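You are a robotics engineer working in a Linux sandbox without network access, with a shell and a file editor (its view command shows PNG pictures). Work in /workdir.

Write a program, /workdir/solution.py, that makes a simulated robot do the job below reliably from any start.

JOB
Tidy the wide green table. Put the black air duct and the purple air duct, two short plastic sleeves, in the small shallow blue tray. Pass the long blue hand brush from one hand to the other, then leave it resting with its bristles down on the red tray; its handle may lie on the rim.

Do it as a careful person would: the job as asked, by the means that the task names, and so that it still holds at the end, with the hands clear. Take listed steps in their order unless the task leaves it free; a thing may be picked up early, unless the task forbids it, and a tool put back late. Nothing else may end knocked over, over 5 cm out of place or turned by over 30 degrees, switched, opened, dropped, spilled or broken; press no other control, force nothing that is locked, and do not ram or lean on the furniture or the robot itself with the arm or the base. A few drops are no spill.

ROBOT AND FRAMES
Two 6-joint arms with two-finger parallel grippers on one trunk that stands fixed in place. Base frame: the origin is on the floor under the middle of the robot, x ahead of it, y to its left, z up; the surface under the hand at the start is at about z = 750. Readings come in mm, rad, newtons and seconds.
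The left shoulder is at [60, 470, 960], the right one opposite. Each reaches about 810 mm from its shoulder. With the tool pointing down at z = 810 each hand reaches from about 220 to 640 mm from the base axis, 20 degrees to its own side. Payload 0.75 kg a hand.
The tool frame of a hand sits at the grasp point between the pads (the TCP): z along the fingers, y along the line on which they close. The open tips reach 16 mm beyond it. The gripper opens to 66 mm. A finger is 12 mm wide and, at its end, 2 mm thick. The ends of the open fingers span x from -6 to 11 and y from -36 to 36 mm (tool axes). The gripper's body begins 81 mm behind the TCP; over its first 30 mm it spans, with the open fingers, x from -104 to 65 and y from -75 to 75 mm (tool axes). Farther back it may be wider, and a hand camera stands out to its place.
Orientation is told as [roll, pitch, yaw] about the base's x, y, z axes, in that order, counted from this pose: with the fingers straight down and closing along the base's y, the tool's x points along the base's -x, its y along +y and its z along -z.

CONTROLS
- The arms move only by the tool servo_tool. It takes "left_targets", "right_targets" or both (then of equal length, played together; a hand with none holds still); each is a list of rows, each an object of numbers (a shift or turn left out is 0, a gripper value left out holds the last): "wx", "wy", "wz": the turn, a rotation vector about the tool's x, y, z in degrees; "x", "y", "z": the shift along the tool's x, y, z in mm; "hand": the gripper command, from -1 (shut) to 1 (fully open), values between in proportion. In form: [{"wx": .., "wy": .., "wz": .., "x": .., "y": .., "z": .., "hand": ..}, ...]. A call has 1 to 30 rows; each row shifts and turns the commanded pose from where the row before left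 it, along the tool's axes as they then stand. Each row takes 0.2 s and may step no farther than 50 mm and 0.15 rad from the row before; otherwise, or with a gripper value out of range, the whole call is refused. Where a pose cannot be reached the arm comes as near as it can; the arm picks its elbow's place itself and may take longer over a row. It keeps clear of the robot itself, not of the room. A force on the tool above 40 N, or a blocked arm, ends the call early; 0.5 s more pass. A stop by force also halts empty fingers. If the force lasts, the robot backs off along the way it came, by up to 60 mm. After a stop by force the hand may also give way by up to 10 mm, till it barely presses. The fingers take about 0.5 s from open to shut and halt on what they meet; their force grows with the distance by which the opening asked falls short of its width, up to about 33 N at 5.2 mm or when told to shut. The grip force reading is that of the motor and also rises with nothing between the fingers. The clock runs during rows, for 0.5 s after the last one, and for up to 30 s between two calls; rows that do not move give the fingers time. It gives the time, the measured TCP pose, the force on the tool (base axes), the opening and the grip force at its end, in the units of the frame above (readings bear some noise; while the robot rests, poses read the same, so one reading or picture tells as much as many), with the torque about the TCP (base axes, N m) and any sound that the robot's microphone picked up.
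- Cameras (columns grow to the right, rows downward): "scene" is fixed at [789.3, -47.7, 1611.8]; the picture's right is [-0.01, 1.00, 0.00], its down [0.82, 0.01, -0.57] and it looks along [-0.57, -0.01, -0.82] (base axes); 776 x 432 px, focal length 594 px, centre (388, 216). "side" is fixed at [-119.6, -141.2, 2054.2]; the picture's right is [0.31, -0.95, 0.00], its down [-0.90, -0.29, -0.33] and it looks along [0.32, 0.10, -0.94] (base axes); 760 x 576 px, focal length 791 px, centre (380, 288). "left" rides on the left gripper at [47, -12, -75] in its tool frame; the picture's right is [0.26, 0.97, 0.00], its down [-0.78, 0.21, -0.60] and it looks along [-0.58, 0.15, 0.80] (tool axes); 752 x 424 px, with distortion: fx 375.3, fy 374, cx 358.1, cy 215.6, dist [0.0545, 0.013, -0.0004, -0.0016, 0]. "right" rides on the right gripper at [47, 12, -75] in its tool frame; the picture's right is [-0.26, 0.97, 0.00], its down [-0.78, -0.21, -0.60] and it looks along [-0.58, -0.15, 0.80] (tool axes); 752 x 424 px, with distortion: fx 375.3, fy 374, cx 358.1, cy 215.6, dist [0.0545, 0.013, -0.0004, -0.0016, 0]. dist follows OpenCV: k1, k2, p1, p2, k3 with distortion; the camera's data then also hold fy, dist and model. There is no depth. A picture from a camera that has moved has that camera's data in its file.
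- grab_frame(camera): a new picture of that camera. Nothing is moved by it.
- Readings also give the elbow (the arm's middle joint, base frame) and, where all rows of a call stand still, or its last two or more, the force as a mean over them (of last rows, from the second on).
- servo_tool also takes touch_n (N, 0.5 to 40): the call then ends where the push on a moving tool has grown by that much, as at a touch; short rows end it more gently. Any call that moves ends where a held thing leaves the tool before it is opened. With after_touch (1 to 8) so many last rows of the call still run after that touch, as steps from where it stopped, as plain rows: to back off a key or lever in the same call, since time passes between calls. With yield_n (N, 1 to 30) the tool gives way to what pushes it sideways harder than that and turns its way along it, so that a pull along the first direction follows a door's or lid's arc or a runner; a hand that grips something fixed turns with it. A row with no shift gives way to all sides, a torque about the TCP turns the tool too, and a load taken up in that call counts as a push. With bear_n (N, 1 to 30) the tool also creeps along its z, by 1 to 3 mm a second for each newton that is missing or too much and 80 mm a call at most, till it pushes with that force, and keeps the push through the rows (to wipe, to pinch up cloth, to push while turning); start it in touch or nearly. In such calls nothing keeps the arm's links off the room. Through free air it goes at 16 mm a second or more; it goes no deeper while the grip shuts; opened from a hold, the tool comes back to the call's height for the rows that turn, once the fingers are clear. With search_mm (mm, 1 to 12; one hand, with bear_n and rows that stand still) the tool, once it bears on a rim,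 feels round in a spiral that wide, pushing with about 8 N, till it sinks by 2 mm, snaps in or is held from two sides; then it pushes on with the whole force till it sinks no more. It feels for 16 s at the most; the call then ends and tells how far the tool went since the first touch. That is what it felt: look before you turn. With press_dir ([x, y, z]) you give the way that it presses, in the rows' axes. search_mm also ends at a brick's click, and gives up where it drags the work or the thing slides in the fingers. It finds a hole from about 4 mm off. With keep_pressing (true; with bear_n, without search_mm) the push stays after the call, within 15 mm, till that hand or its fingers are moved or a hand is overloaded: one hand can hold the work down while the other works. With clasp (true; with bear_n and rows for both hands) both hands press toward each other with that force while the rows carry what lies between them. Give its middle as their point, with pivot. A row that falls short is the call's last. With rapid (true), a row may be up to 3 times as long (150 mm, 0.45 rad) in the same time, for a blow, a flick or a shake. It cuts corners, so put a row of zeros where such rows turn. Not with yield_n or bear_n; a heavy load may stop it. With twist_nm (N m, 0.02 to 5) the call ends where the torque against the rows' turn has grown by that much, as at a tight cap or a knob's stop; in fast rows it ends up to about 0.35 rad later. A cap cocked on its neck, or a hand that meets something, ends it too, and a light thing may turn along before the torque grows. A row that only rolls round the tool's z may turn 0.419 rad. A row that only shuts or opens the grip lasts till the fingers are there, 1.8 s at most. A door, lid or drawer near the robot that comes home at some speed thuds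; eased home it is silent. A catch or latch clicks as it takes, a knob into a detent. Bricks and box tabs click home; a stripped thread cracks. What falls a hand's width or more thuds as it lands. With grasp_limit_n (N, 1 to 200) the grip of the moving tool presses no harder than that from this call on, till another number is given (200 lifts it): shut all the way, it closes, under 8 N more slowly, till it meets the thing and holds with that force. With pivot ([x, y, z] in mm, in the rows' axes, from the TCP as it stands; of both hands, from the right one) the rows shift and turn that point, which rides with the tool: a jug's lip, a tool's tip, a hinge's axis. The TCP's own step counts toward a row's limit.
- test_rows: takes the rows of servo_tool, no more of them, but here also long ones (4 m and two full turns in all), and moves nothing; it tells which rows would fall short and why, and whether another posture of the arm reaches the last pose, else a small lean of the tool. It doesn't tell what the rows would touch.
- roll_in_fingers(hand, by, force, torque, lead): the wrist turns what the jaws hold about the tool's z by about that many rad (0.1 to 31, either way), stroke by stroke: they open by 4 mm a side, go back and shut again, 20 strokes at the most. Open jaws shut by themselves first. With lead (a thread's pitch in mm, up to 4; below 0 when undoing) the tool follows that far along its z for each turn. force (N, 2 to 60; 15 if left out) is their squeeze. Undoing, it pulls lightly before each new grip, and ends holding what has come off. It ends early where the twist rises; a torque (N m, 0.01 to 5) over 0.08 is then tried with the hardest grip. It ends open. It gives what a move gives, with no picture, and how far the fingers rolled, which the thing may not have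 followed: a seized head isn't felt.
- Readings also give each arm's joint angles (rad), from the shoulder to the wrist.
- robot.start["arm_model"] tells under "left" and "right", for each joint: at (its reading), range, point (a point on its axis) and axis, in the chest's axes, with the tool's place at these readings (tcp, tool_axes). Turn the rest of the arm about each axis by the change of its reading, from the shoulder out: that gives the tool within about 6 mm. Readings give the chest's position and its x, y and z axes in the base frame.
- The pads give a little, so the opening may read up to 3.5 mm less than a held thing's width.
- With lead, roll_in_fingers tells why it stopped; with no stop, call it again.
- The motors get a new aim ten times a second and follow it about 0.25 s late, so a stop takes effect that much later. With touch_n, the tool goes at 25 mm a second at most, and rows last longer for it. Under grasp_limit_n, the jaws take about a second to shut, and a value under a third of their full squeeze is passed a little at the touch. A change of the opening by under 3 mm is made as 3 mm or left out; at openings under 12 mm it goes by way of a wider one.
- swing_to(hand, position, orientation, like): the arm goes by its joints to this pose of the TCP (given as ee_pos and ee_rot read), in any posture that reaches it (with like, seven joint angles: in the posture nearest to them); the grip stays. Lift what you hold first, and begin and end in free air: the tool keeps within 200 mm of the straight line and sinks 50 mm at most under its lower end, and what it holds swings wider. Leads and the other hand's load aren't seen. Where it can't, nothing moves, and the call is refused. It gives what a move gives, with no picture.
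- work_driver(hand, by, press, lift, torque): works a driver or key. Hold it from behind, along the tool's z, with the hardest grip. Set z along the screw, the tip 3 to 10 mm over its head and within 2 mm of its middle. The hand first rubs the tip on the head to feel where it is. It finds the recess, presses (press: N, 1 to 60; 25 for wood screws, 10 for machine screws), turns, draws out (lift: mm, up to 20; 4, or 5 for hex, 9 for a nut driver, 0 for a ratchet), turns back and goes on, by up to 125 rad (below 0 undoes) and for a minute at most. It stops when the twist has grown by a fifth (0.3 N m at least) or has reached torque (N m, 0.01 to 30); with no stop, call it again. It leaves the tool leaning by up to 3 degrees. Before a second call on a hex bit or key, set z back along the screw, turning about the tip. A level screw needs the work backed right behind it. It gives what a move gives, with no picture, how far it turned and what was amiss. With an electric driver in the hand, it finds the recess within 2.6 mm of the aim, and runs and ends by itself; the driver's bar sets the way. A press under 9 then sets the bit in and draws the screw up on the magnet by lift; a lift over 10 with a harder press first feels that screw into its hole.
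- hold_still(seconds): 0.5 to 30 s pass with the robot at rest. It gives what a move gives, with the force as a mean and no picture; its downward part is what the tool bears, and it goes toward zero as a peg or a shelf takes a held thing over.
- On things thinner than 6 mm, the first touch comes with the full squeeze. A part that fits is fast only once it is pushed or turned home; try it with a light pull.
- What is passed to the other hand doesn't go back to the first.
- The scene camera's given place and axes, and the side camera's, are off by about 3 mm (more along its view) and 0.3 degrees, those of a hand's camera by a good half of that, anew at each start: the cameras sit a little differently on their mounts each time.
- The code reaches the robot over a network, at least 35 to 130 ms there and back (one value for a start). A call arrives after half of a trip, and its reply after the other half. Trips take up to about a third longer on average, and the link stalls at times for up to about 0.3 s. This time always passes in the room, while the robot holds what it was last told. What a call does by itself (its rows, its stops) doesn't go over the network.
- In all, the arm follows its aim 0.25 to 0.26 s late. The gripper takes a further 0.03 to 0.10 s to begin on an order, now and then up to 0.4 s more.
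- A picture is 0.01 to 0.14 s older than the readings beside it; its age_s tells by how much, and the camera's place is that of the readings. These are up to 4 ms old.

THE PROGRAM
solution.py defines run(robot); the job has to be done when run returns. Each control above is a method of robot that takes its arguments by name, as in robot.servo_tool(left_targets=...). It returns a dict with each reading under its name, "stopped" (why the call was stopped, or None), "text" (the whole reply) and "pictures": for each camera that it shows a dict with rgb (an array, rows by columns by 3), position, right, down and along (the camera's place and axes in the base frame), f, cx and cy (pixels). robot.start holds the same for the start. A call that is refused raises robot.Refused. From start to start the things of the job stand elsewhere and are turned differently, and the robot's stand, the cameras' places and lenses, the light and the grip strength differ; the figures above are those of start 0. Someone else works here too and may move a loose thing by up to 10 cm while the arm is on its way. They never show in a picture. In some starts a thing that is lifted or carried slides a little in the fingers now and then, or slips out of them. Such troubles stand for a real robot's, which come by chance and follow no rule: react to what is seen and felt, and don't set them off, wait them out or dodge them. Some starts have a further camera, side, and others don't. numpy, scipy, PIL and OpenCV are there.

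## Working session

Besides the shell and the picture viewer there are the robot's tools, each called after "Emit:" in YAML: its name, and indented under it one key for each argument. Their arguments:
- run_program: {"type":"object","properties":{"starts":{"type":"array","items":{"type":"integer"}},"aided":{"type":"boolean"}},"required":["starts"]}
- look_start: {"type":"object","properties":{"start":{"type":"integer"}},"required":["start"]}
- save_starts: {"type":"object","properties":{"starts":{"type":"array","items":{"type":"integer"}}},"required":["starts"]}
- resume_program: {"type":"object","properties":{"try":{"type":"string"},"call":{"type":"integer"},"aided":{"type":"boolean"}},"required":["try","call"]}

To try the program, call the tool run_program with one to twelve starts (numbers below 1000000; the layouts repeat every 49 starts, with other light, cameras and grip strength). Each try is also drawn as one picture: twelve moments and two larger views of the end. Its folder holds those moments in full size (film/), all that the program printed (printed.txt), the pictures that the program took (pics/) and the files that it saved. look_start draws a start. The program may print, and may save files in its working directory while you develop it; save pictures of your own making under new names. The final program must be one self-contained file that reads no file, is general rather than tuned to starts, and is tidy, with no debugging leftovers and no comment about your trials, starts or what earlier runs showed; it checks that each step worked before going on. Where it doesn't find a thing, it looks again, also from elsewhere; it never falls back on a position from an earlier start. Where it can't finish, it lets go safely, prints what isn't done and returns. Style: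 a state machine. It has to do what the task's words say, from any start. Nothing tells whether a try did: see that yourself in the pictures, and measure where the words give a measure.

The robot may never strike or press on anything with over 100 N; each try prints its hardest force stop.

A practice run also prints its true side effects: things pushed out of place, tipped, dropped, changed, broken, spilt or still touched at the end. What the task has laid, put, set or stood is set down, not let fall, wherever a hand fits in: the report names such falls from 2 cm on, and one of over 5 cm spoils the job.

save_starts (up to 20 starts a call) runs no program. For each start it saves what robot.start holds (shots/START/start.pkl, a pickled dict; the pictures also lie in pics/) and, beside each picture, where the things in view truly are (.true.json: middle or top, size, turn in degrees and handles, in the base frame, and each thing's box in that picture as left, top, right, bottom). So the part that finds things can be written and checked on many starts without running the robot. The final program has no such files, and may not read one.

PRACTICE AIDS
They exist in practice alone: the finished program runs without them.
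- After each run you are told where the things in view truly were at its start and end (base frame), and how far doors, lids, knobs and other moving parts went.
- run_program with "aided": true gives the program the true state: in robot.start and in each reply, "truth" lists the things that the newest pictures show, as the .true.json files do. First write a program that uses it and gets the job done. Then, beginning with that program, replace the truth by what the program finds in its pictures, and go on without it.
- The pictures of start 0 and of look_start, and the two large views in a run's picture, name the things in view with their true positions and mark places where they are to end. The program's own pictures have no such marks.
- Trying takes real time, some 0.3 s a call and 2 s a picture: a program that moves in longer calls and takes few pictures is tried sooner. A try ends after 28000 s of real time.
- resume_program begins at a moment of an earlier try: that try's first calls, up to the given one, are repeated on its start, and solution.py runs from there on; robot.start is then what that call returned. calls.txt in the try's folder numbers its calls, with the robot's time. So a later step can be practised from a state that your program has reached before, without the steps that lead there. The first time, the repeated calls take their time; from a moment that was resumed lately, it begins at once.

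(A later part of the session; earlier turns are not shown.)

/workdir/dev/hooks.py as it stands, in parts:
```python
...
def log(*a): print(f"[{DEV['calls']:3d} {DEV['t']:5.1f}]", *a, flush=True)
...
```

Emit:
run_program:
  starts: [3382,3386,3390,3394,3398,3402,3407,3410,3414,3418,3422,3426]
  aided: true

```text
start 3382: the program ran to its end; ended at 164 s after 112 calls; force stops 0; side effects: none; picture: runs/036_start3382/film.png
truly, at the start (base frame, mm): air duct middle [285.0, 51.0, 763.0], turned 80.0 degrees; blue tray middle [292.0, 187.0, 764.0], turned -88.0 degrees; air duct middle [401.0, 182.0, 763.0], turned -4.0 degrees; hand brush middle [241.0, -251.0, 789.0], turned -83.0 degrees; red reject tray middle [375.0, -200.0, 785.0], turned -90.0 degrees; fan power button middle [476.0, 195.0, 773.0], slid to -0.0 (shut 0.0, open 2.0); fan housing middle [495.0, 190.0, 774.0], turned -90.0 degrees; battery cell middle [495.0, 147.0, 768.0], turned -90.0 degrees; motor lead middle [524.0, 261.0, 789.0]; cell spring middle [495.0, 113.0, 763.0], slid to 1.3 (shut 0.0, open 3.0); trim ring middle [500.0, -308.0, 816.0], turned -90.0 degrees; air duct middle [500.0, -306.0, 799.0], turned -90.0 degrees; impeller middle [500.0, -306.0, 797.0], turned -90.0 degrees; impeller middle [572.0, 255.0, 789.0], turned -90.0 degrees; air duct middle [570.0, 150.0, 763.0], turned -90.0 degrees; motor core middle [500.0, -303.0, 772.0], turned -90.0 degrees
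truly, at the end (base frame, mm): air duct middle [290.0, 219.0, 767.0], turned 173.0 degrees; blue tray middle [292.0, 188.0, 764.0], turned -88.0 degrees; air duct middle [295.0, 155.0, 767.0], turned 0.0 degrees; hand brush middle [379.0, -242.0, 802.0], turned 106.0 degrees; red reject tray middle [375.0, -200.0, 785.0], turned -90.0 degrees; trim ring middle [500.0, -308.0, 816.0], turned -90.0 degrees; fan power button middle [481.0, -356.0, 773.0], slid to -0.0 (shut 0.0, open 2.0); handle cover middle [500.0, -397.0, 781.0], turned -90.0 degrees; air duct middle [500.0, -306.0, 799.0], turned -90.0 degrees; impeller middle [500.0, -306.0, 797.0], turned -90.0 degrees; hand fan middle [500.0, -361.0, 774.0], turned -90.0 degrees; handle cover middle [498.0, 336.0, 760.0], turned -6.0 degrees; handle cover middle [504.0, 338.0, 757.0], turned 7.0 degrees; handle cover middle [501.0, 336.0, 754.0], turned -3.0 degrees; handle cover middle [498.0, 338.0, 751.0], turned 4.0 degrees; motor core middle [500.0, -303.0, 772.0], turned -90.0 degrees
truly, parts that move: fan power button slides from 0 (shut) to 2 (open) mm: -0 at the start, -0 to -0 on the way, -0 at the end; cell spring slides from 0 (shut) to 3 (open) mm: 1.3 at the start, 1.3 to 1.3 on the way, 1.3 at the end; motor shaft turns from 0 (shut) to 360 (open) degrees: 0 at the start, 0 to 0 on the way, 0 at the end
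surv insp appr pick stow veri appr pick stow veri appr pick pres(r-14r11F) take lay(l-97f40F) veri chec
The job is done.

start 3386: the program ran to its end; ended at 159 s after 120 calls; force stops 0; side effects: none; picture: runs/036_start3386/film.png
truly, at the start (base frame, mm): air duct middle [345.0, 121.0, 763.0], turned -7.0 degrees; blue tray middle [429.0, 209.0, 764.0], turned 0.0 degrees; air duct middle [479.0, 77.0, 763.0], turned -90.0 degrees; hand brush middle [317.0, -207.0, 789.0], turned -103.0 degrees; red reject tray middle [475.0, -300.0, 785.0], turned -90.0 degrees; fan power button middle [576.0, 95.0, 773.0], slid to -0.0 (shut 0.0, open 2.0); fan housing middle [595.0, 91.0, 774.0], turned -90.0 degrees; battery cell middle [595.0, 47.0, 768.0], turned -90.0 degrees; handle cover middle [598.0, 236.0, 760.0], turned -6.0 degrees; handle cover middle [601.0, 236.0, 754.0], turned -3.0 degrees; handle cover middle [598.0, 238.0, 751.0], turned 4.0 degrees; handle cover middle [604.0, 238.0, 757.0], turned 7.0 degrees; impeller middle [672.0, 155.0, 789.0], turned -90.0 degrees; air duct middle [670.0, 50.0, 763.0], turned -90.0 degrees; motor core middle [672.0, 155.0, 764.0], turned -90.0 degrees; fan power button middle [570.0, -164.0, 773.0], slid to -0.0 (shut 0.0, open 2.0)
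truly, at the end (base frame, mm): air duct middle [461.0, 209.0, 767.0], turned 22.0 degrees; blue tray middle [429.0, 211.0, 764.0], turned -2.0 degrees; air duct middle [394.0, 213.0, 767.0], turned -165.0 degrees; hand brush middle [479.0, -252.0, 803.0], turned -91.0 degrees; red reject tray middle [475.0, -300.0, 785.0], turned -90.0 degrees; trim ring middle [600.0, -408.0, 816.0], turned -90.0 degrees; air duct middle [600.0, -406.0, 799.0], turned -90.0 degrees; impeller middle [600.0, -406.0, 797.0], turned -90.0 degrees; fan power button middle [581.0, -456.0, 773.0], slid to -0.0 (shut 0.0, open 2.0); hand fan middle [600.0, -460.0, 774.0], turned -90.0 degrees; handle cover middle [600.0, -497.0, 781.0], turned -90.0 degrees; handle cover middle [598.0, 236.0, 760.0], turned -6.0 degrees; handle cover middle [604.0, 238.0, 757.0], turned 7.0 degrees; handle cover middle [601.0, 236.0, 754.0], turned -3.0 degrees; fan power button middle [570.0, -164.0, 773.0], slid to -0.0 (shut 0.0, open 2.0); trim ring middle [695.0, -408.0, 816.0], turned -90.0 degrees
truly, parts that move: fan power button slides from 0 (shut) to 2 (open) mm: -0 at the start, -0 to -0 on the way, -0 at the end; motor shaft turns from 0 (shut) to 360 (open) degrees: 0 at the start, 0 to 0 on the way, 0 at the end; cell spring slides from 0 (shut) to 3 (open) mm: -0 at the start, -0 to -0 on the way, -0 at the end
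surv insp appr pick stow veri appr pick stow veri appr pick pres(l55r43Nr-15) take lay(r-56f10F) veri chec
[ 85 109.2] SLID brush [2,-2,0] [0,12,-0]
The job is done.

start 3390: the program ran to its end; ended at 172 s after 129 calls; force stops 0; side effects: none; picture: runs/036_start3390/film.png
truly, at the start (base frame, mm): air duct middle [321.0, 138.0, 763.0], turned -169.0 degrees; blue tray middle [360.0, 272.0, 764.0], turned 0.0 degrees; air duct middle [438.0, -68.0, 763.0], turned 33.0 degrees; hand brush middle [266.0, -191.0, 789.0], turned -78.0 degrees; red reject tray middle [425.0, -250.0, 785.0], turned -90.0 degrees; fan power button middle [520.0, -114.0, 773.0], slid to -0.0 (shut 0.0, open 2.0); fan housing middle [539.0, -120.0, 774.0], turned -95.0 degrees; trim ring middle [550.0, -358.0, 816.0], turned -90.0 degrees; air duct middle [550.0, -356.0, 799.0], turned -90.0 degrees; impeller middle [550.0, -356.0, 797.0], turned -90.0 degrees; impeller middle [605.0, -210.0, 757.0], turned -90.0 degrees; hand fan middle [550.0, -410.0, 774.0], turned -90.0 degrees; motor shaft middle [622.0, -55.0, 780.0], turned to 0.0 degrees (shut 0.0, open 360.0); air duct middle [642.0, -135.0, 763.0], turned -90.0 degrees; trim ring middle [645.0, -358.0, 816.0], turned -90.0 degrees; motor core middle [622.0, -55.0, 764.0], turned -90.0 degrees
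truly, at the end (base frame, mm): air duct middle [393.0, 270.0, 767.0], turned -168.0 degrees; blue tray middle [353.0, 269.0, 764.0], turned -1.0 degrees; air duct middle [324.0, 270.0, 767.0], turned -163.0 degrees; hand brush middle [428.0, -204.0, 803.0], turned -90.0 degrees; red reject tray middle [425.0, -250.0, 785.0], turned -90.0 degrees; trim ring middle [550.0, -358.0, 816.0], turned -90.0 degrees; air duct middle [550.0, -356.0, 799.0], turned -90.0 degrees; fan power button middle [531.0, -406.0, 773.0], slid to -0.0 (shut 0.0, open 2.0); impeller middle [550.0, -356.0, 797.0], turned -90.0 degrees; handle cover middle [550.0, -447.0, 781.0], turned -90.0 degrees; hand fan middle [550.0, -410.0, 774.0], turned -90.0 degrees; handle cover middle [548.0, 286.0, 760.0], turned -6.0 degrees; handle cover middle [554.0, 288.0, 757.0], turned 7.0 degrees; handle cover middle [548.0, 288.0, 751.0], turned 4.0 degrees; handle cover middle [551.0, 286.0, 754.0], turned -3.0 degrees; trim ring middle [645.0, -358.0, 816.0], turned -90.0 degrees
truly, parts that move: fan power button slides from 0 (shut) to 2 (open) mm: -0 at the start, -0 to -0 on the way, -0 at the end; motor shaft turns from 0 (shut) to 360 (open) degrees: 0 at the start, 0 to 0 on the way, 0 at the end; cell spring slides from 0 (shut) to 3 (open) mm: -0 at the start, -0 to -0 on the way, -0 at the end
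surv insp appr pick stow veri appr pick stow stow stow veri appr pick pres(l49r38Nr15) take lay(r-56f20F) veri chec
[ 72  94.0] TRAY blue tray [-7,-3,0]
The job is done.

start 3394: the program ran to its end; ended at 144 s after 111 calls; force stops 0; side effects: none; picture: runs/036_start3394/film.png
truly, at the start (base frame, mm): air duct middle [486.0, 128.0, 763.0], turned -151.0 degrees; blue tray middle [396.0, 265.0, 764.0], turned 81.0 degrees; air duct middle [505.0, 9.0, 763.0], turned 175.0 degrees; hand brush middle [313.0, -143.0, 789.0], turned -95.0 degrees; red reject tray middle [475.0, -200.0, 785.0], turned -90.0 degrees; fan housing middle [589.0, -70.0, 774.0], turned -95.0 degrees; trim ring middle [600.0, -309.0, 816.0], turned -90.0 degrees; air duct middle [600.0, -306.0, 799.0], turned -90.0 degrees; impeller middle [600.0, -306.0, 797.0], turned -90.0 degrees; impeller middle [655.0, -160.0, 757.0], turned -90.0 degrees; hand fan middle [600.0, -361.0, 774.0], turned -90.0 degrees; fan power button middle [576.0, 195.0, 773.0], slid to -0.0 (shut 0.0, open 2.0); motor shaft middle [672.0, -5.0, 780.0], turned to 0.0 degrees (shut 0.0, open 360.0); air duct middle [692.0, -85.0, 763.0], turned -90.0 degrees; battery cell middle [595.0, 147.0, 768.0], turned -90.0 degrees; trim ring middle [695.0, -308.0, 816.0], turned -90.0 degrees
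truly, at the end (base frame, mm): air duct middle [404.0, 295.0, 767.0], turned -99.0 degrees; blue tray middle [400.0, 263.0, 764.0], turned 81.0 degrees; air duct middle [386.0, 230.0, 767.0], turned 47.0 degrees; hand brush middle [475.0, -154.0, 803.0], turned -90.0 degrees; red reject tray middle [475.0, -200.0, 785.0], turned -90.0 degrees; fan power button middle [581.0, -356.0, 773.0], slid to -0.0 (shut 0.0, open 2.0); trim ring middle [600.0, -309.0, 816.0], turned -90.0 degrees; handle cover middle [600.0, -397.0, 781.0], turned -90.0 degrees; air duct middle [600.0, -306.0, 799.0], turned -90.0 degrees; impeller middle [600.0, -306.0, 797.0], turned -90.0 degrees; hand fan middle [600.0, -361.0, 774.0], turned -90.0 degrees; handle cover middle [598.0, 336.0, 760.0], turned -6.0 degrees; handle cover middle [598.0, 338.0, 751.0], turned 4.0 degrees; handle cover middle [604.0, 338.0, 757.0], turned 7.0 degrees; handle cover middle [601.0, 336.0, 754.0], turned -3.0 degrees; fan housing middle [595.0, 190.0, 774.0], turned -90.0 degrees
truly, parts that move: fan power button slides from 0 (shut) to 2 (open) mm: -0 at the start, -0 to -0 on the way, -0 at the end; motor shaft turns from 0 (shut) to 360 (open) degrees: 0 at the start, 0 to 0 on the way, 0 at the end; cell spring slides from 0 (shut) to 3 (open) mm: 1.3 at the start, -0 to 1.3 on the way, -0 at the end
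surv insp appr pick stow veri appr pick stow veri appr pick pres(l55r43N) take lay(r-56f20F) veri chec
The job is done.

start 3398: the program ran to its end; ended at 173 s after 119 calls; force stops 0; side effects: none; picture: runs/036_start3398/film.png
truly, at the start (base frame, mm): air duct middle [266.0, 59.0, 763.0], turned 28.0 degrees; blue tray middle [340.0, 215.0, 764.0], turned 23.0 degrees; air duct middle [441.0, 60.0, 763.0], turned -71.0 degrees; hand brush middle [267.0, -244.0, 789.0], turned 96.0 degrees; red reject tray middle [425.0, -200.0, 785.0], turned -90.0 degrees; fan power button middle [520.0, -64.0, 773.0], slid to -0.0 (shut 0.0, open 2.0); fan power button middle [526.0, 195.0, 773.0], slid to -0.0 (shut 0.0, open 2.0); fan housing middle [539.0, -70.0, 774.0], turned -95.0 degrees; battery cell middle [545.0, 147.0, 768.0], turned -90.0 degrees; fan housing middle [545.0, 191.0, 774.0], turned -90.0 degrees; trim ring middle [550.0, -308.0, 816.0], turned -90.0 degrees; motor lead middle [573.0, 261.0, 789.0]
truly, at the end (base frame, mm): air duct middle [310.0, 201.0, 767.0], turned -23.0 degrees; blue tray middle [340.0, 215.0, 764.0], turned 23.0 degrees; air duct middle [372.0, 223.0, 767.0], turned -78.0 degrees; hand brush middle [405.0, -161.0, 802.0], turned -74.0 degrees; red reject tray middle [425.0, -200.0, 785.0], turned -90.0 degrees; trim ring middle [550.0, -308.0, 816.0], turned -90.0 degrees; fan power button middle [531.0, -356.0, 773.0], slid to -0.0 (shut 0.0, open 2.0); handle cover middle [550.0, -397.0, 781.0], turned -90.0 degrees; air duct middle [550.0, -306.0, 799.0], turned -90.0 degrees; impeller middle [550.0, -306.0, 797.0], turned -90.0 degrees; hand fan middle [550.0, -360.0, 774.0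], turned -90.0 degrees; handle cover middle [548.0, 336.0, 760.0], turned -6.0 degrees; handle cover middle [554.0, 338.0, 757.0], turned 7.0 degrees; handle cover middle [548.0, 338.0, 751.0], turned 4.0 degrees; handle cover middle [551.0, 336.0, 754.0], turned -3.0 degrees; motor lead middle [573.0, 261.0, 789.0]
truly, parts that move: fan power button slides from 0 (shut) to 2 (open) mm: -0 at the start, -0 to -0 on the way, -0 at the end; motor shaft turns from 0 (shut) to 360 (open) degrees: 0 at the start, 0 to 0 on the way, 0 at the end
surv insp appr pick stow veri appr pick stow veri appr pick pres(r-56f10F) take lay(l55r43N) veri chec
[ 95 139.1] MISS left 0.0 4.1
The job is done.

start 3402: the program ran to its end; ended at 147 s after 118 calls; force stops 0; side effects: none; picture: runs/036_start3402/film.png
truly, at the start (base frame, mm): air duct middle [344.0, 72.0, 763.0], turned 16.0 degrees; blue tray middle [338.0, 242.0, 764.0], turned -66.0 degrees; air duct middle [424.0, 44.0, 763.0], turned -57.0 degrees; hand brush middle [310.0, -189.0, 789.0], turned -90.0 degrees; red reject tray middle [425.0, -250.0, 785.0], turned -90.0 degrees; trim ring middle [550.0, -358.0, 816.0], turned -90.0 degrees; air duct middle [550.0, -356.0, 799.0], turned -90.0 degrees; impeller middle [550.0, -356.0, 797.0], turned -90.0 degrees; cell spring middle [533.0, -196.0, 764.0], slid to -0.0 (shut 0.0, open 3.0); fan power button middle [526.0, 145.0, 773.0], slid to -0.0 (shut 0.0, open 2.0); fan housing middle [539.0, -120.0, 774.0], turned -95.0 degrees; fan housing middle [545.0, 141.0, 774.0], turned -90.0 degrees; battery cell middle [545.0, 97.0, 768.0], turned -90.0 degrees; hand fan middle [550.0, -410.0, 774.0], turned -90.0 degrees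; impeller middle [605.0, -210.0, 757.0], turned -90.0 degrees; trim ring middle [645.0, -358.0, 816.0], turned -90.0 degrees
truly, at the end (base frame, mm): air duct middle [325.0, 272.0, 767.0], turned 54.0 degrees; blue tray middle [338.0, 242.0, 764.0], turned -66.0 degrees; air duct middle [351.0, 211.0, 767.0], turned -16.0 degrees; hand brush middle [427.0, -297.0, 803.0], turned 89.0 degrees; red reject tray middle [429.0, -250.0, 785.0], turned -90.0 degrees; trim ring middle [550.0, -358.0, 816.0], turned -90.0 degrees; air duct middle [550.0, -356.0, 799.0], turned -90.0 degrees; fan power button middle [531.0, -406.0, 773.0], slid to -0.0 (shut 0.0, open 2.0); impeller middle [550.0, -356.0, 797.0], turned -90.0 degrees; handle cover middle [550.0, -447.0, 781.0], turned -90.0 degrees; hand fan middle [550.0, -410.0, 774.0], turned -90.0 degrees; handle cover middle [548.0, 286.0, 760.0], turned -6.0 degrees; handle cover middle [554.0, 288.0, 757.0], turned 7.0 degrees; handle cover middle [551.0, 286.0, 754.0], turned -3.0 degrees; trim ring middle [645.0, -358.0, 816.0], turned -90.0 degrees; fan power button middle [625.0, -406.0, 773.0], slid to -0.0 (shut 0.0, open 2.0)
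truly, parts that move: cell spring slides from 0 (shut) to 3 (open) mm: -0 at the start, -0 to 1.3 on the way, -0 at the end; fan power button slides from 0 (shut) to 2 (open) mm: -0 at the start, -0 to -0 on the way, -0 at the end; motor shaft turns from 0 (shut) to 360 (open) degrees: 0 at the start, 0 to 0 on the way, 0 at the end
surv insp appr pick stow veri appr pick stow veri appr appr pick pres(l41r30Nr-26) take lay(r-56f30F) veri chec
The job is done.

start 3407: the program ran to its end; ended at 157 s after 124 calls; force stops 0; side effects: none; picture: runs/036_start3407/film.png
truly, at the start (base frame, mm): air duct middle [292.0, 30.0, 763.0], turned 135.0 degrees; blue tray middle [276.0, 180.0, 764.0], turned -72.0 degrees; air duct middle [396.0, 141.0, 763.0], turned 114.0 degrees; hand brush middle [228.0, -227.0, 789.0], turned -88.0 degrees; red reject tray middle [375.0, -250.0, 785.0], turned -90.0 degrees; fan power button middle [476.0, 145.0, 773.0], slid to -0.0 (shut 0.0, open 2.0); battery cell middle [495.0, 97.0, 768.0], turned -90.0 degrees; fan housing middle [495.0, 140.0, 774.0], turned -90.0 degrees; trim ring middle [500.0, -358.0, 816.0], turned -90.0 degrees; cell spring middle [495.0, 63.0, 763.0], slid to 1.3 (shut 0.0, open 3.0); air duct middle [500.0, -356.0, 799.0], turned -90.0 degrees; impeller middle [500.0, -356.0, 797.0], turned -90.0 degrees; motor lead middle [524.0, 211.0, 789.0]; cell spring middle [483.0, -196.0, 764.0], slid to -0.0 (shut 0.0, open 3.0); fan power button middle [470.0, -115.0, 773.0], slid to -0.0 (shut 0.0, open 2.0); motor core middle [500.0, -353.0, 772.0], turned -90.0 degrees
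truly, at the end (base frame, mm): air duct middle [288.0, 148.0, 767.0], turned -179.0 degrees; blue tray middle [277.0, 179.0, 764.0], turned -72.0 degrees; air duct middle [267.0, 210.0, 767.0], turned -153.0 degrees; hand brush middle [374.0, -205.0, 803.0], turned -89.0 degrees; red reject tray middle [375.0, -250.0, 785.0], turned -90.0 degrees; trim ring middle [500.0, -358.0, 816.0], turned -90.0 degrees; air duct middle [500.0, -356.0, 799.0], turned -90.0 degrees; impeller middle [500.0, -356.0, 797.0], turned -90.0 degrees; fan power button middle [481.0, -406.0, 773.0], slid to -0.0 (shut 0.0, open 2.0); handle cover middle [500.0, -447.0, 781.0], turned -90.0 degrees; hand fan middle [500.0, -411.0, 774.0], turned -90.0 degrees; motor core middle [500.0, -353.0, 772.0], turned -90.0 degrees; handle cover middle [498.0, 286.0, 760.0], turned -6.0 degrees; handle cover middle [504.0, 288.0, 757.0], turned 7.0 degrees; handle cover middle [498.0, 288.0, 751.0], turned 4.0 degrees; handle cover middle [501.0, 286.0, 754.0], turned -3.0 degrees
truly, parts that move: fan power button slides from 0 (shut) to 2 (open) mm: -0 at the start, -0 to -0 on the way, -0 at the end; cell spring slides from 0 (shut) to 3 (open) mm: 1.3 at the start, -0 to 1.3 on the way, -0 at the end; motor shaft turns from 0 (shut) to 360 (open) degrees: 0 at the start, 0 to 0 on the way, 0 at the end
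surv insp appr pick appr pick stow veri appr pick stow veri appr pick pres(l55r43Nr15) take lay(r-56f10F) veri chec
The job is done.

start 3410: the program ran to its end; ended at 173 s after 122 calls; force stops 0; side effects: none; picture: runs/036_start3410/film.png
truly, at the start (base frame, mm): air duct middle [240.0, 163.0, 763.0], turned 5.0 degrees; blue tray middle [287.0, 308.0, 764.0], turned -13.0 degrees; air duct middle [420.0, 90.0, 763.0], turned 94.0 degrees; hand brush middle [218.0, -36.0, 789.0], turned -80.0 degrees; red reject tray middle [375.0, -200.0, 785.0], turned -90.0 degrees; fan power button middle [470.0, -64.0, 773.0], slid to -0.0 (shut 0.0, open 2.0); fan housing middle [489.0, -70.0, 774.0], turned -95.0 degrees; cell spring middle [483.0, -146.0, 764.0], slid to -0.0 (shut 0.0, open 3.0); motor shaft middle [572.0, -5.0, 780.0], turned to 0.0 degrees (shut 0.0, open 360.0); impeller middle [555.0, -160.0, 757.0], turned -90.0 degrees; motor core middle [572.0, -5.0, 764.0], turned -90.0 degrees; trim ring middle [500.0, -308.0, 816.0], turned -90.0 degrees; air duct middle [592.0, -85.0, 763.0], turned -90.0 degrees; air duct middle [500.0, -306.0, 799.0], turned -90.0 degrees; motor lead middle [523.0, 261.0, 789.0]; impeller middle [500.0, -306.0, 797.0], turned -90.0 degrees
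truly, at the end (base frame, mm): air duct middle [319.0, 300.0, 767.0], turned 95.0 degrees; blue tray middle [288.0, 308.0, 764.0], turned -13.0 degrees; air duct middle [255.0, 315.0, 767.0], turned 173.0 degrees; hand brush middle [344.0, -156.0, 802.0], turned -81.0 degrees; red reject tray middle [375.0, -200.0, 785.0], turned -90.0 degrees; trim ring middle [500.0, -308.0, 816.0], turned -90.0 degrees; fan power button middle [481.0, -356.0, 773.0], slid to -0.0 (shut 0.0, open 2.0); handle cover middle [500.0, -397.0, 781.0], turned -90.0 degrees; air duct middle [500.0, -306.0, 799.0], turned -90.0 degrees; impeller middle [500.0, -306.0, 797.0], turned -90.0 degrees; hand fan middle [500.0, -360.0, 774.0], turned -90.0 degrees; motor core middle [500.0, -303.0, 772.0], turned -90.0 degrees; handle cover middle [498.0, 336.0, 760.0], turned -6.0 degrees; handle cover middle [504.0, 338.0, 757.0], turned 7.0 degrees; handle cover middle [501.0, 336.0, 754.0], turned -3.0 degrees; handle cover middle [498.0, 338.0, 751.0], turned 4.0 degrees
truly, parts that move: fan power button slides from 0 (shut) to 2 (open) mm: -0 at the start, -0 to -0 on the way, -0 at the end; cell spring slides from 0 (shut) to 3 (open) mm: -0 at the start, -0 to 1.3 on the way, -0 at the end; motor shaft turns from 0 (shut) to 360 (open) degrees: 0 at the start, 0 to 0 on the way, 0 at the end
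surv insp appr pick stow veri appr pick stow veri appr pick pres(r-96f10F) take lay(l49r38N) veri chec
The job is done.

start 3414: the program ran to its end; ended at 156 s after 124 calls; force stops 0; side effects: none; picture: runs/036_start3414/film.png
truly, at the start (base frame, mm): air duct middle [301.0, 75.0, 763.0], turned -102.0 degrees; blue tray middle [408.0, 174.0, 764.0], turned -84.0 degrees; air duct middle [429.0, 10.0, 763.0], turned -36.0 degrees; hand brush middle [310.0, -139.0, 789.0], turned -90.0 degrees; red reject tray middle [425.0, -200.0, 785.0], turned -90.0 degrees; fan power button middle [526.0, 195.0, 773.0], slid to -0.0 (shut 0.0, open 2.0); battery cell middle [545.0, 147.0, 768.0], turned -90.0 degrees; cell spring middle [545.0, 113.0, 763.0], slid to 1.3 (shut 0.0, open 3.0); fan housing middle [545.0, 191.0, 774.0], turned -90.0 degrees; fan power button middle [520.0, -64.0, 773.0], slid to -0.0 (shut 0.0, open 2.0); fan housing middle [539.0, -70.0, 774.0], turned -95.0 degrees; trim ring middle [550.0, -308.0, 816.0], turned -90.0 degrees; motor lead middle [573.0, 261.0, 789.0]; air duct middle [550.0, -306.0, 799.0], turned -90.0 degrees; impeller middle [550.0, -306.0, 797.0], turned -90.0 degrees; air duct middle [620.0, 150.0, 763.0], turned -90.0 degrees
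truly, at the end (base frame, mm): air duct middle [406.0, 206.0, 767.0], turned -91.0 degrees; blue tray middle [408.0, 174.0, 764.0], turned -84.0 degrees; air duct middle [414.0, 142.0, 767.0], turned 14.0 degrees; hand brush middle [433.0, -156.0, 803.0], turned -91.0 degrees; red reject tray middle [431.0, -200.0, 785.0], turned -91.0 degrees; trim ring middle [550.0, -308.0, 816.0], turned -90.0 degrees; fan power button middle [531.0, -356.0, 773.0], slid to -0.0 (shut 0.0, open 2.0); handle cover middle [550.0, -397.0, 781.0], turned -90.0 degrees; air duct middle [550.0, -306.0, 799.0], turned -90.0 degrees; impeller middle [550.0, -306.0, 797.0], turned -90.0 degrees; hand fan middle [550.0, -360.0, 774.0], turned -90.0 degrees; handle cover middle [548.0, 336.0, 760.0], turned -6.0 degrees; handle cover middle [554.0, 338.0, 757.0], turned 7.0 degrees; handle cover middle [548.0, 338.0, 751.0], turned 4.0 degrees; handle cover middle [551.0, 336.0, 754.0], turned -3.0 degrees; motor lead middle [573.0, 261.0, 789.0]
truly, parts that move: fan power button slides from 0 (shut) to 2 (open) mm: -0 at the start, -0 to -0 on the way, -0 at the end; cell spring slides from 0 (shut) to 3 (open) mm: 1.3 at the start, 1.3 to 1.3 on the way, 1.3 at the end; motor shaft turns from 0 (shut) to 360 (open) degrees: 0 at the start, 0 to 0 on the way, 0 at the end
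surv insp appr pick appr pick stow veri appr pick stow veri appr pick pres(l41r30Nr-26) take lay(r-56f30F) veri chec
[ 25  33.4] CLEAR left [-16,16,45]
[ 82  99.1] TRAY red reject tray [6,0,0]
The job is done.

start 3418: the program ran to its end; ended at 151 s after 115 calls; force stops 0; side effects: none; picture: runs/036_start3418/film.png
truly, at the start (base frame, mm): air duct middle [308.0, 103.0, 763.0], turned 32.0 degrees; blue tray middle [338.0, 235.0, 764.0], turned 36.0 degrees; air duct middle [314.0, 22.0, 763.0], turned 166.0 degrees; hand brush middle [234.0, -175.0, 789.0], turned -98.0 degrees; red reject tray middle [375.0, -200.0, 785.0], turned -90.0 degrees; fan power button middle [470.0, -65.0, 773.0], slid to -0.0 (shut 0.0, open 2.0); fan housing middle [489.0, -70.0, 774.0], turned -95.0 degrees; trim ring middle [500.0, -308.0, 816.0], turned -90.0 degrees; air duct middle [500.0, -306.0, 799.0], turned -90.0 degrees; impeller middle [555.0, -160.0, 757.0], turned -90.0 degrees; fan power button middle [476.0, 195.0, 773.0], slid to -0.0 (shut 0.0, open 2.0); air duct middle [592.0, -85.0, 763.0], turned -90.0 degrees; motor shaft middle [572.0, -5.0, 780.0], turned to 0.0 degrees (shut 0.0, open 360.0); battery cell middle [495.0, 147.0, 768.0], turned -90.0 degrees; cell spring middle [495.0, 113.0, 763.0], slid to 1.3 (shut 0.0, open 3.0); fan housing middle [495.0, 190.0, 774.0], turned -90.0 degrees
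truly, at the end (base frame, mm): air duct middle [364.0, 254.0, 767.0], turned 69.0 degrees; blue tray middle [338.0, 235.0, 764.0], turned 36.0 degrees; air duct middle [313.0, 217.0, 767.0], turned 159.0 degrees; hand brush middle [375.0, -154.0, 803.0], turned -90.0 degrees; red reject tray middle [375.0, -200.0, 785.0], turned -90.0 degrees; trim ring middle [500.0, -308.0, 816.0], turned -90.0 degrees; fan power button middle [481.0, -356.0, 773.0], slid to -0.0 (shut 0.0, open 2.0); handle cover middle [500.0, -397.0, 781.0], turned -90.0 degrees; air duct middle [500.0, -306.0, 799.0], turned -90.0 degrees; impeller middle [500.0, -306.0, 797.0], turned -90.0 degrees; hand fan middle [500.0, -361.0, 774.0], turned -90.0 degrees; motor core middle [500.0, -303.0, 772.0], turned -90.0 degrees; handle cover middle [498.0, 336.0, 760.0], turned -6.0 degrees; handle cover middle [504.0, 338.0, 757.0], turned 7.0 degrees; handle cover middle [501.0, 336.0, 754.0], turned -3.0 degrees; handle cover middle [498.0, 338.0, 751.0], turned 4.0 degrees
truly, parts that move: fan power button slides from 0 (shut) to 2 (open) mm: -0 at the start, -0 to -0 on the way, -0 at the end; motor shaft turns from 0 (shut) to 360 (open) degrees: 0 at the start, 0 to 0 on the way, 0 at the end; cell spring slides from 0 (shut) to 3 (open) mm: 1.3 at the start, -0 to 1.3 on the way, -0 at the end
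surv insp appr pick stow veri appr pick stow veri appr pick pres(l41r30N) take lay(r-56f30F) veri chec
The job is done.

start 3422: the program ran to its end; ended at 182 s after 143 calls; force stops 0; side effects: none; picture: runs/036_start3422/film.png
truly, at the start (base frame, mm): air duct middle [236.0, 244.0, 763.0], turned -6.0 degrees; blue tray middle [374.0, 357.0, 764.0], turned 83.0 degrees; air duct middle [380.0, 86.0, 763.0], turned -174.0 degrees; hand brush middle [217.0, -96.0, 789.0], turned -82.0 degrees; red reject tray middle [375.0, -150.0, 785.0], turned -90.0 degrees; fan power button middle [470.0, -14.0, 773.0], slid to -0.0 (shut 0.0, open 2.0); fan housing middle [489.0, -20.0, 774.0], turned -95.0 degrees; cell spring middle [483.0, -96.0, 764.0], slid to -0.0 (shut 0.0, open 3.0); trim ring middle [500.0, -258.0, 816.0], turned -90.0 degrees; impeller middle [555.0, -110.0, 757.0], turned -90.0 degrees; fan power button middle [476.0, 245.0, 773.0], slid to -0.0 (shut 0.0, open 2.0); air duct middle [500.0, -256.0, 799.0], turned -90.0 degrees; motor shaft middle [572.0, 45.0, 780.0], turned to 0.0 degrees (shut 0.0, open 360.0); impeller middle [500.0, -256.0, 797.0], turned -90.0 degrees; fan housing middle [495.0, 241.0, 774.0], turned -90.0 degrees; motor core middle [572.0, 45.0, 764.0], turned -90.0 degrees
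truly, at the end (base frame, mm): air duct middle [368.0, 323.0, 767.0], turned 50.0 degrees; blue tray middle [373.0, 357.0, 764.0], turned 84.0 degrees; air duct middle [377.0, 389.0, 767.0], turned -164.0 degrees; hand brush middle [377.0, -106.0, 803.0], turned -91.0 degrees; red reject tray middle [375.0, -150.0, 785.0], turned -90.0 degrees; handle cover middle [500.0, -347.0, 781.0], turned -90.0 degrees; fan power button middle [481.0, -306.0, 773.0], slid to -0.0 (shut 0.0, open 2.0); trim ring middle [500.0, -258.0, 816.0], turned -90.0 degrees; handle cover middle [498.0, 386.0, 760.0], turned -6.0 degrees; hand fan middle [500.0, -310.0, 774.0], turned -90.0 degrees; air duct middle [500.0, -256.0, 799.0], turned -90.0 degrees; impeller middle [500.0, -256.0, 797.0], turned -90.0 degrees; handle cover middle [504.0, 388.0, 757.0], turned 7.0 degrees; handle cover middle [501.0, 386.0, 754.0], turned -3.0 degrees; handle cover middle [498.0, 388.0, 751.0], turned 4.0 degrees; fan housing middle [495.0, 241.0, 774.0], turned -90.0 degrees
truly, parts that move: fan power button slides from 0 (shut) to 2 (open) mm: -0 at the start, -0 to -0 on the way, -0 at the end; cell spring slides from 0 (shut) to 3 (open) mm: -0 at the start, -0 to 1.3 on the way, -0 at the end; motor shaft turns from 0 (shut) to 360 (open) degrees: 0 at the start, 0 to 0 on the way, 0 at the end
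surv insp appr pick stow veri appr pick stow veri appr pick pres(l52r38Nr62) take pres(l-55f10N) take lay(r-56f10F) veri chec
[ 94 119.9] MISS right 26.0 19.4
[121 153.1] CLEAR left [15,0,15]
The job is done.

start 3426: the program ran to its end; ended at 174 s after 128 calls; force stops 0; side effects: none; picture: runs/036_start3426/film.png
truly, at the start (base frame, mm): air duct middle [280.0, 159.0, 763.0], turned 171.0 degrees; blue tray middle [327.0, 303.0, 764.0], turned -15.0 degrees; air duct middle [400.0, 69.0, 763.0], turned 134.0 degrees; hand brush middle [310.0, -89.0, 789.0], turned -90.0 degrees; red reject tray middle [425.0, -150.0, 785.0], turned -90.0 degrees; fan power button middle [520.0, -14.0, 773.0], slid to -0.0 (shut 0.0, open 2.0); fan housing middle [539.0, -20.0, 774.0], turned -95.0 degrees; trim ring middle [550.0, -258.0, 816.0], turned -90.0 degrees; air duct middle [550.0, -256.0, 799.0], turned -90.0 degrees; impeller middle [550.0, -256.0, 797.0], turned -90.0 degrees; impeller middle [605.0, -110.0, 757.0], turned -90.0 degrees; fan power button middle [526.0, 245.0, 773.0], slid to -0.0 (shut 0.0, open 2.0); battery cell middle [545.0, 197.0, 768.0], turned -90.0 degrees; motor shaft middle [622.0, 45.0, 780.0], turned to 0.0 degrees (shut 0.0, open 360.0); fan housing middle [545.0, 241.0, 774.0], turned -90.0 degrees; hand fan middle [550.0, -310.0, 774.0], turned -90.0 degrees
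truly, at the end (base frame, mm): air duct middle [357.0, 295.0, 767.0], turned 155.0 degrees; blue tray middle [327.0, 303.0, 764.0], turned -15.0 degrees; air duct middle [294.0, 310.0, 767.0], turned -121.0 degrees; hand brush middle [422.0, -112.0, 802.0], turned -91.0 degrees; red reject tray middle [425.0, -150.0, 785.0], turned -90.0 degrees; handle cover middle [550.0, -347.0, 781.0], turned -90.0 degrees; fan power button middle [531.0, -306.0, 773.0], slid to -0.0 (shut 0.0, open 2.0); trim ring middle [550.0, -258.0, 816.0], turned -90.0 degrees; handle cover middle [548.0, 386.0, 760.0], turned -6.0 degrees; handle cover middle [554.0, 388.0, 757.0], turned 7.0 degrees; hand fan middle [550.0, -310.0, 774.0], turned -90.0 degrees; handle cover middle [548.0, 388.0, 751.0], turned 4.0 degrees; handle cover middle [551.0, 386.0, 754.0], turned -3.0 degrees; air duct middle [550.0, -256.0, 799.0], turned -90.0 degrees; impeller middle [550.0, -256.0, 797.0], turned -90.0 degrees; fan housing middle [545.0, 241.0, 774.0], turned -90.0 degrees
truly, parts that move: fan power button slides from 0 (shut) to 2 (open) mm: -0 at the start, -0 to -0 on the way, -0 at the end; motor shaft turns from 0 (shut) to 360 (open) degrees: 0 at the start, 0 to 0 on the way, 0 at the end; cell spring slides from 0 (shut) to 3 (open) mm: 1.3 at the start, -0 to 1.3 on the way, -0 at the end
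surv insp appr pick stow veri appr pick appr pick stow veri appr pick pres(l41r30Nr-15) take lay(r-56f30F) veri chec
[ 43  59.3] MISS left 26.0 9.3
[ 51  68.3] MISS left 26.0 6.0
[ 82 115.8] CLEAR left [-15,0,15]
The job is done.
```

```bash
cd /workdir; cat > dev/calls.sh <<'EOF'
#!/bin/bash
awk -F'[][]' -v a0=$2 -v a1=$3 '{split($2,a," "); if (a[1]>=a0 && a[1]<=a1) print}' /workdir/runs/$1/log.txt | cut -c1-${4:-190}
EOF
chmod +x dev/calls.sh; dev/calls.sh 036_start3422 74 124; echo; dev/calls.sh 036_start3390 50 74
```

```text
[ 75  98.2] pic 26  l[228,-36,824]sk[-3,-3,-1][-1,-4,-4] rede[2,-4,-0]39/40 brue[-2,-9,-0]p0r-0(p0t0)88/102
[ 77  99.9] pic 27  l[212,-54,813]sk[-4,-3,-3][-1,-4,-4] rede[2,-5,-0]37/37 brue[-0,-8,-0]p0r0(p0t0)53/68
[ 79 102.4] == choose brush left 52r38Nr62 open 23.8 66.0
[ 79 102.4] == present brush left 52r38Nr62 open 23.8 66.0
[ 79 102.4] pic 28 scene rede[2,-4,-0]150/163 blue[-1,-3,-0]42/42 pure[-1,-4,0]4/11? blake[0,-2,-0]9/14?
[ 79 102.4] pic 29 side rede[1,-6,-0]155/159 blue[0,-2,-0]64/64 blake[-1,-3,-0]20/23
[ 81 102.4] route left room 36 from [210,-52,952] to [314,45,952] 6
[ 85 110.0] pic 30  l[315,44,916]sk[-4,-4,-0][-2,-3,-3] rede[2,-5,-0]18/18 brue[3,-6,0]p-1r2(p-2t12)15/29?
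[ 85 110.0] pic 31 scene rede[2,-5,-0]127/146 blue[-1,-3,-0]78/78 pure[-1,-3,0]27/29 blake[-1,-3,0]24/29
[ 85 110.0] pic 32 side rede[2,-5,-0]133/136 blue[-1,-3,-0]41/41 pure[-2,-3,0]0/8?
[ 87 110.0] pic 33 held brue[1,-6,1]p-1r2(p-2t10)94/97
[ 87 110.0] == take_over brush left -55f10N open 23.5 66.0
[ 87 110.0] route right room 40 from [341,-396,980] to [305,-97,1005] 9
[ 89 114.1] pic 34  r[305,-99,1004]sk[0,0,-0][2,3,-5] rede[2,-5,-0]40/40 blue[-1,-2,-0]0/5? brue[6,-4,-1]p-2r3(p-2t9)88/90
[ 92 117.2] pic 35  r[312,-66,950]sk[1,-1,-1][2,2,-5] rede[2,-4,-0]30/30 brue[4,-4,-2]p-2r4(p-2t9)77/77
[ 94 119.9] MISS right 26.0 19.4
[ 95 121.7] route right room 40 from [314,-74,1009] to [340,-400,980] 9
[ 96 124.3] == choose brush left -55f10N open 22.7 57.0
[ 96 124.3] == present brush left -55f10N open 22.7 57.0
[ 96 124.3] pic 36 scene rede[2,-4,-0]123/133 blue[-1,-3,-0]78/78 pure[-1,-3,0]27/29 blake[-1,-2,0]24/29
[ 96 124.3] pic 37 side rede[1,-5,-0]145/159 blue[-0,-2,-0]30/30 blake[-0,-3,-0]7/10?
[ 98 124.3] route left room 16 from [315,44,929] to [337,44,929] 2
[102 129.2] pic 38  l[340,45,915]sk[-1,-4,-1][-2,-4,-3] rede[1,-4,-0]23/23 brue[-0,-5,-1]p1r-0(p1t4)16/19
[102 129.2] pic 39 scene rede[1,-4,-0]116/133 blue[-1,-3,-0]78/78 pure[-1,-3,0]27/29 blake[-1,-3,0]24/30
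[102 129.2] pic 40 side rede[-0,-5,-0]144/159 blue[1,-2,-0]30/30 blake[-1,-3,-0]6/9?
[104 129.2] pic 41 held brue[-1,-4,-0]p0r-0(p0t3)91/94
[104 129.2] == take_over brush left -56f10F open 22.7 57.0
[104 129.2] route right room 40 from [340,-402,981] to [338,-39,1009] 12
[106 136.4] pic 42  r[340,-46,1006]sk[0,-5,1][2,3,-5] rede[2,-2,-0]90/91 brue[7,1,0]p-0r1(p0t3)74/74
[108 138.4] pic 43  r[343,-59,951]sk[1,-5,2][2,4,-5] rede[1,-1,-0]74/74 brue[6,2,2]p0r1(p1t3)68/68
[112 141.7] pic 44  r[344,-60,931]sk[1,-5,3][2,4,-5] rede[0,-1,-0]65/65 brue[6,1,1]p0r1(p0t3)69/69
[117 146.0] pic 45  r[344,-55,904]sk[1,-6,3][3,4,-5] rede[0,-1,-0]12/12 brue[5,-3,2]p2r1(p1t3)63/63
[121 153.1] CLEAR left [15,0,15]
[122 154.5] route left room 18 from [392,78,936] to [340,400,980] 11
[124 159.5] pic 46  r[345,-62,904]sk[1,-6,3][3,4,-5] rede[0,-1,-0]10/10? brue[4,-5,0]p1r1(p0t1)38/39
[124 159.5] pic 47 scene rede[0,-2,-0]91/135 blue[-1,-2,-0]78/78 pure[-1,-3,0]28/29 blake[-1,-2,0]25/30
[124 159.5] pic 48 side rede[-1,-3,-0]158/183 blue[1,-1,-0]34/38 blake[-1,-3,-0]13/21

[ 52  76.1] pic 19 suspect l[326,266,825]sk[-4,-3,-3][-0,-0,0] blue[-1,-1,-0]10/20? blake[0,-1,-0]0/3?
[ 52  76.1] pic 20 scene rede[1,-2,0]144/161 blue[0,-1,-0]66/66 brue[1,-2,-0]p0r-0(p-0t0)158/164 blake[0,-0,0]23/29
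[ 52  76.1] pic 21 side rede[0,-2,0]159/161 blue[1,-1,-0]24/25 brue[0,-4,-0]p0r-0(p-0t0)161/162
[ 54  76.1] pic 22  l[325,266,824]sk[-4,-4,-3][-1,-1,1] blue[-9,-16,-0]19/32 blake[0,-1,-0]0/3? pure[-8,-4,-4]t1(4)36/38
[ 54  76.1] == choose purple duct left l40 open 48.2 66.0
[ 54  76.1] == stow purple duct left l40 open 48.2 66.0
[ 54  76.1] route left room 23 from [325,266,824] to [327,253,826] 4
[ 55  80.9] pic 23 scene rede[0,-3,0]150/161 blue[-7,-14,-0]36/65? brue[-0,-4,-0]p0r-0(p-0t0)158/164 blake[-1,-2,-0]18/29
[ 55  80.9] pic 24 side rede[-0,-2,0]158/161 blue[-7,-16,-0]13/18 brue[-1,-5,-0]p0r-0(p-0t0)162/163
[ 58  80.9] pic 25 suspect l[327,251,826]sk[-4,-4,-3][-1,-1,1] blue[-1,-4,-0]24/24 blake[9,15,0]2/23?
[ 58  80.9] pic 26 scene rede[1,-2,0]144/161 blue[0,-1,-0]72/72 brue[0,-2,-0]p0r-0(p-0t0)157/164 blake[9,14,0]3/29?
[ 58  80.9] pic 27 side rede[1,-2,0]159/161 blue[1,-0,-0]17/17 brue[1,-4,-0]p0r-0(p-0t0)158/162
[ 61  80.9] pic 28  l[332,252,832]sk[1,-3,2][0,-3,0] blue[-3,-2,-0]25/25 blake[-3,-1,0]16/17 pure[-2,-1,0]t2(3)36/39
[ 61  80.9] == choose purple duct left l40 open 48.2 66.0
[ 61  80.9] == stow purple duct left l40 open 48.2 66.0
[ 61  80.9] route left room 25 from [332,252,832] to [324,267,826] 4
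[ 62  86.8] pic 29 scene rede[0,-3,0]148/161 blue[-5,-1,-0]70/70 brue[-1,-3,-0]p0r-0(p-0t0)159/164 blake[-1,-0,-0]23/30
[ 62  86.8] pic 30 side rede[1,-2,0]159/161 blue[-1,-1,-0]17/18 brue[0,-4,-0]p0r-0(p-0t0)158/162
[ 65  86.8] pic 31  l[324,266,827]sk[2,-3,2][0,-3,0] blue[-5,-2,-0]16/16 pure[-2,-3,2]t1(2)38/40
[ 66  89.8] pic 32 scene rede[1,-3,0]149/161 blue[-5,-1,-0]65/65 brue[0,-3,-0]p0r-0(p-0t0)158/165 blake[-2,-1,0]21/28
[ 66  89.8] pic 33 side rede[0,-2,0]159/161 blue[-1,-2,-0]25/25 brue[0,-4,-0]p0r-0(p-0t0)159/162
[ 69  89.8] pic 34  l[322,267,810]sk[2,-3,2][0,-4,0] blue[-4,-2,-0]21/21 blake[-3,-1,0]10/10? pure[-2,-3,2]t1(3)35/37
[ 72  94.0] TRAY blue tray [-7,-3,0]
[ 73  98.8] == verify purple duct left l40 open 57.2 66.0
[ 73  98.8] route left room 18 from [328,232,814] to [335,177,846] 2
```

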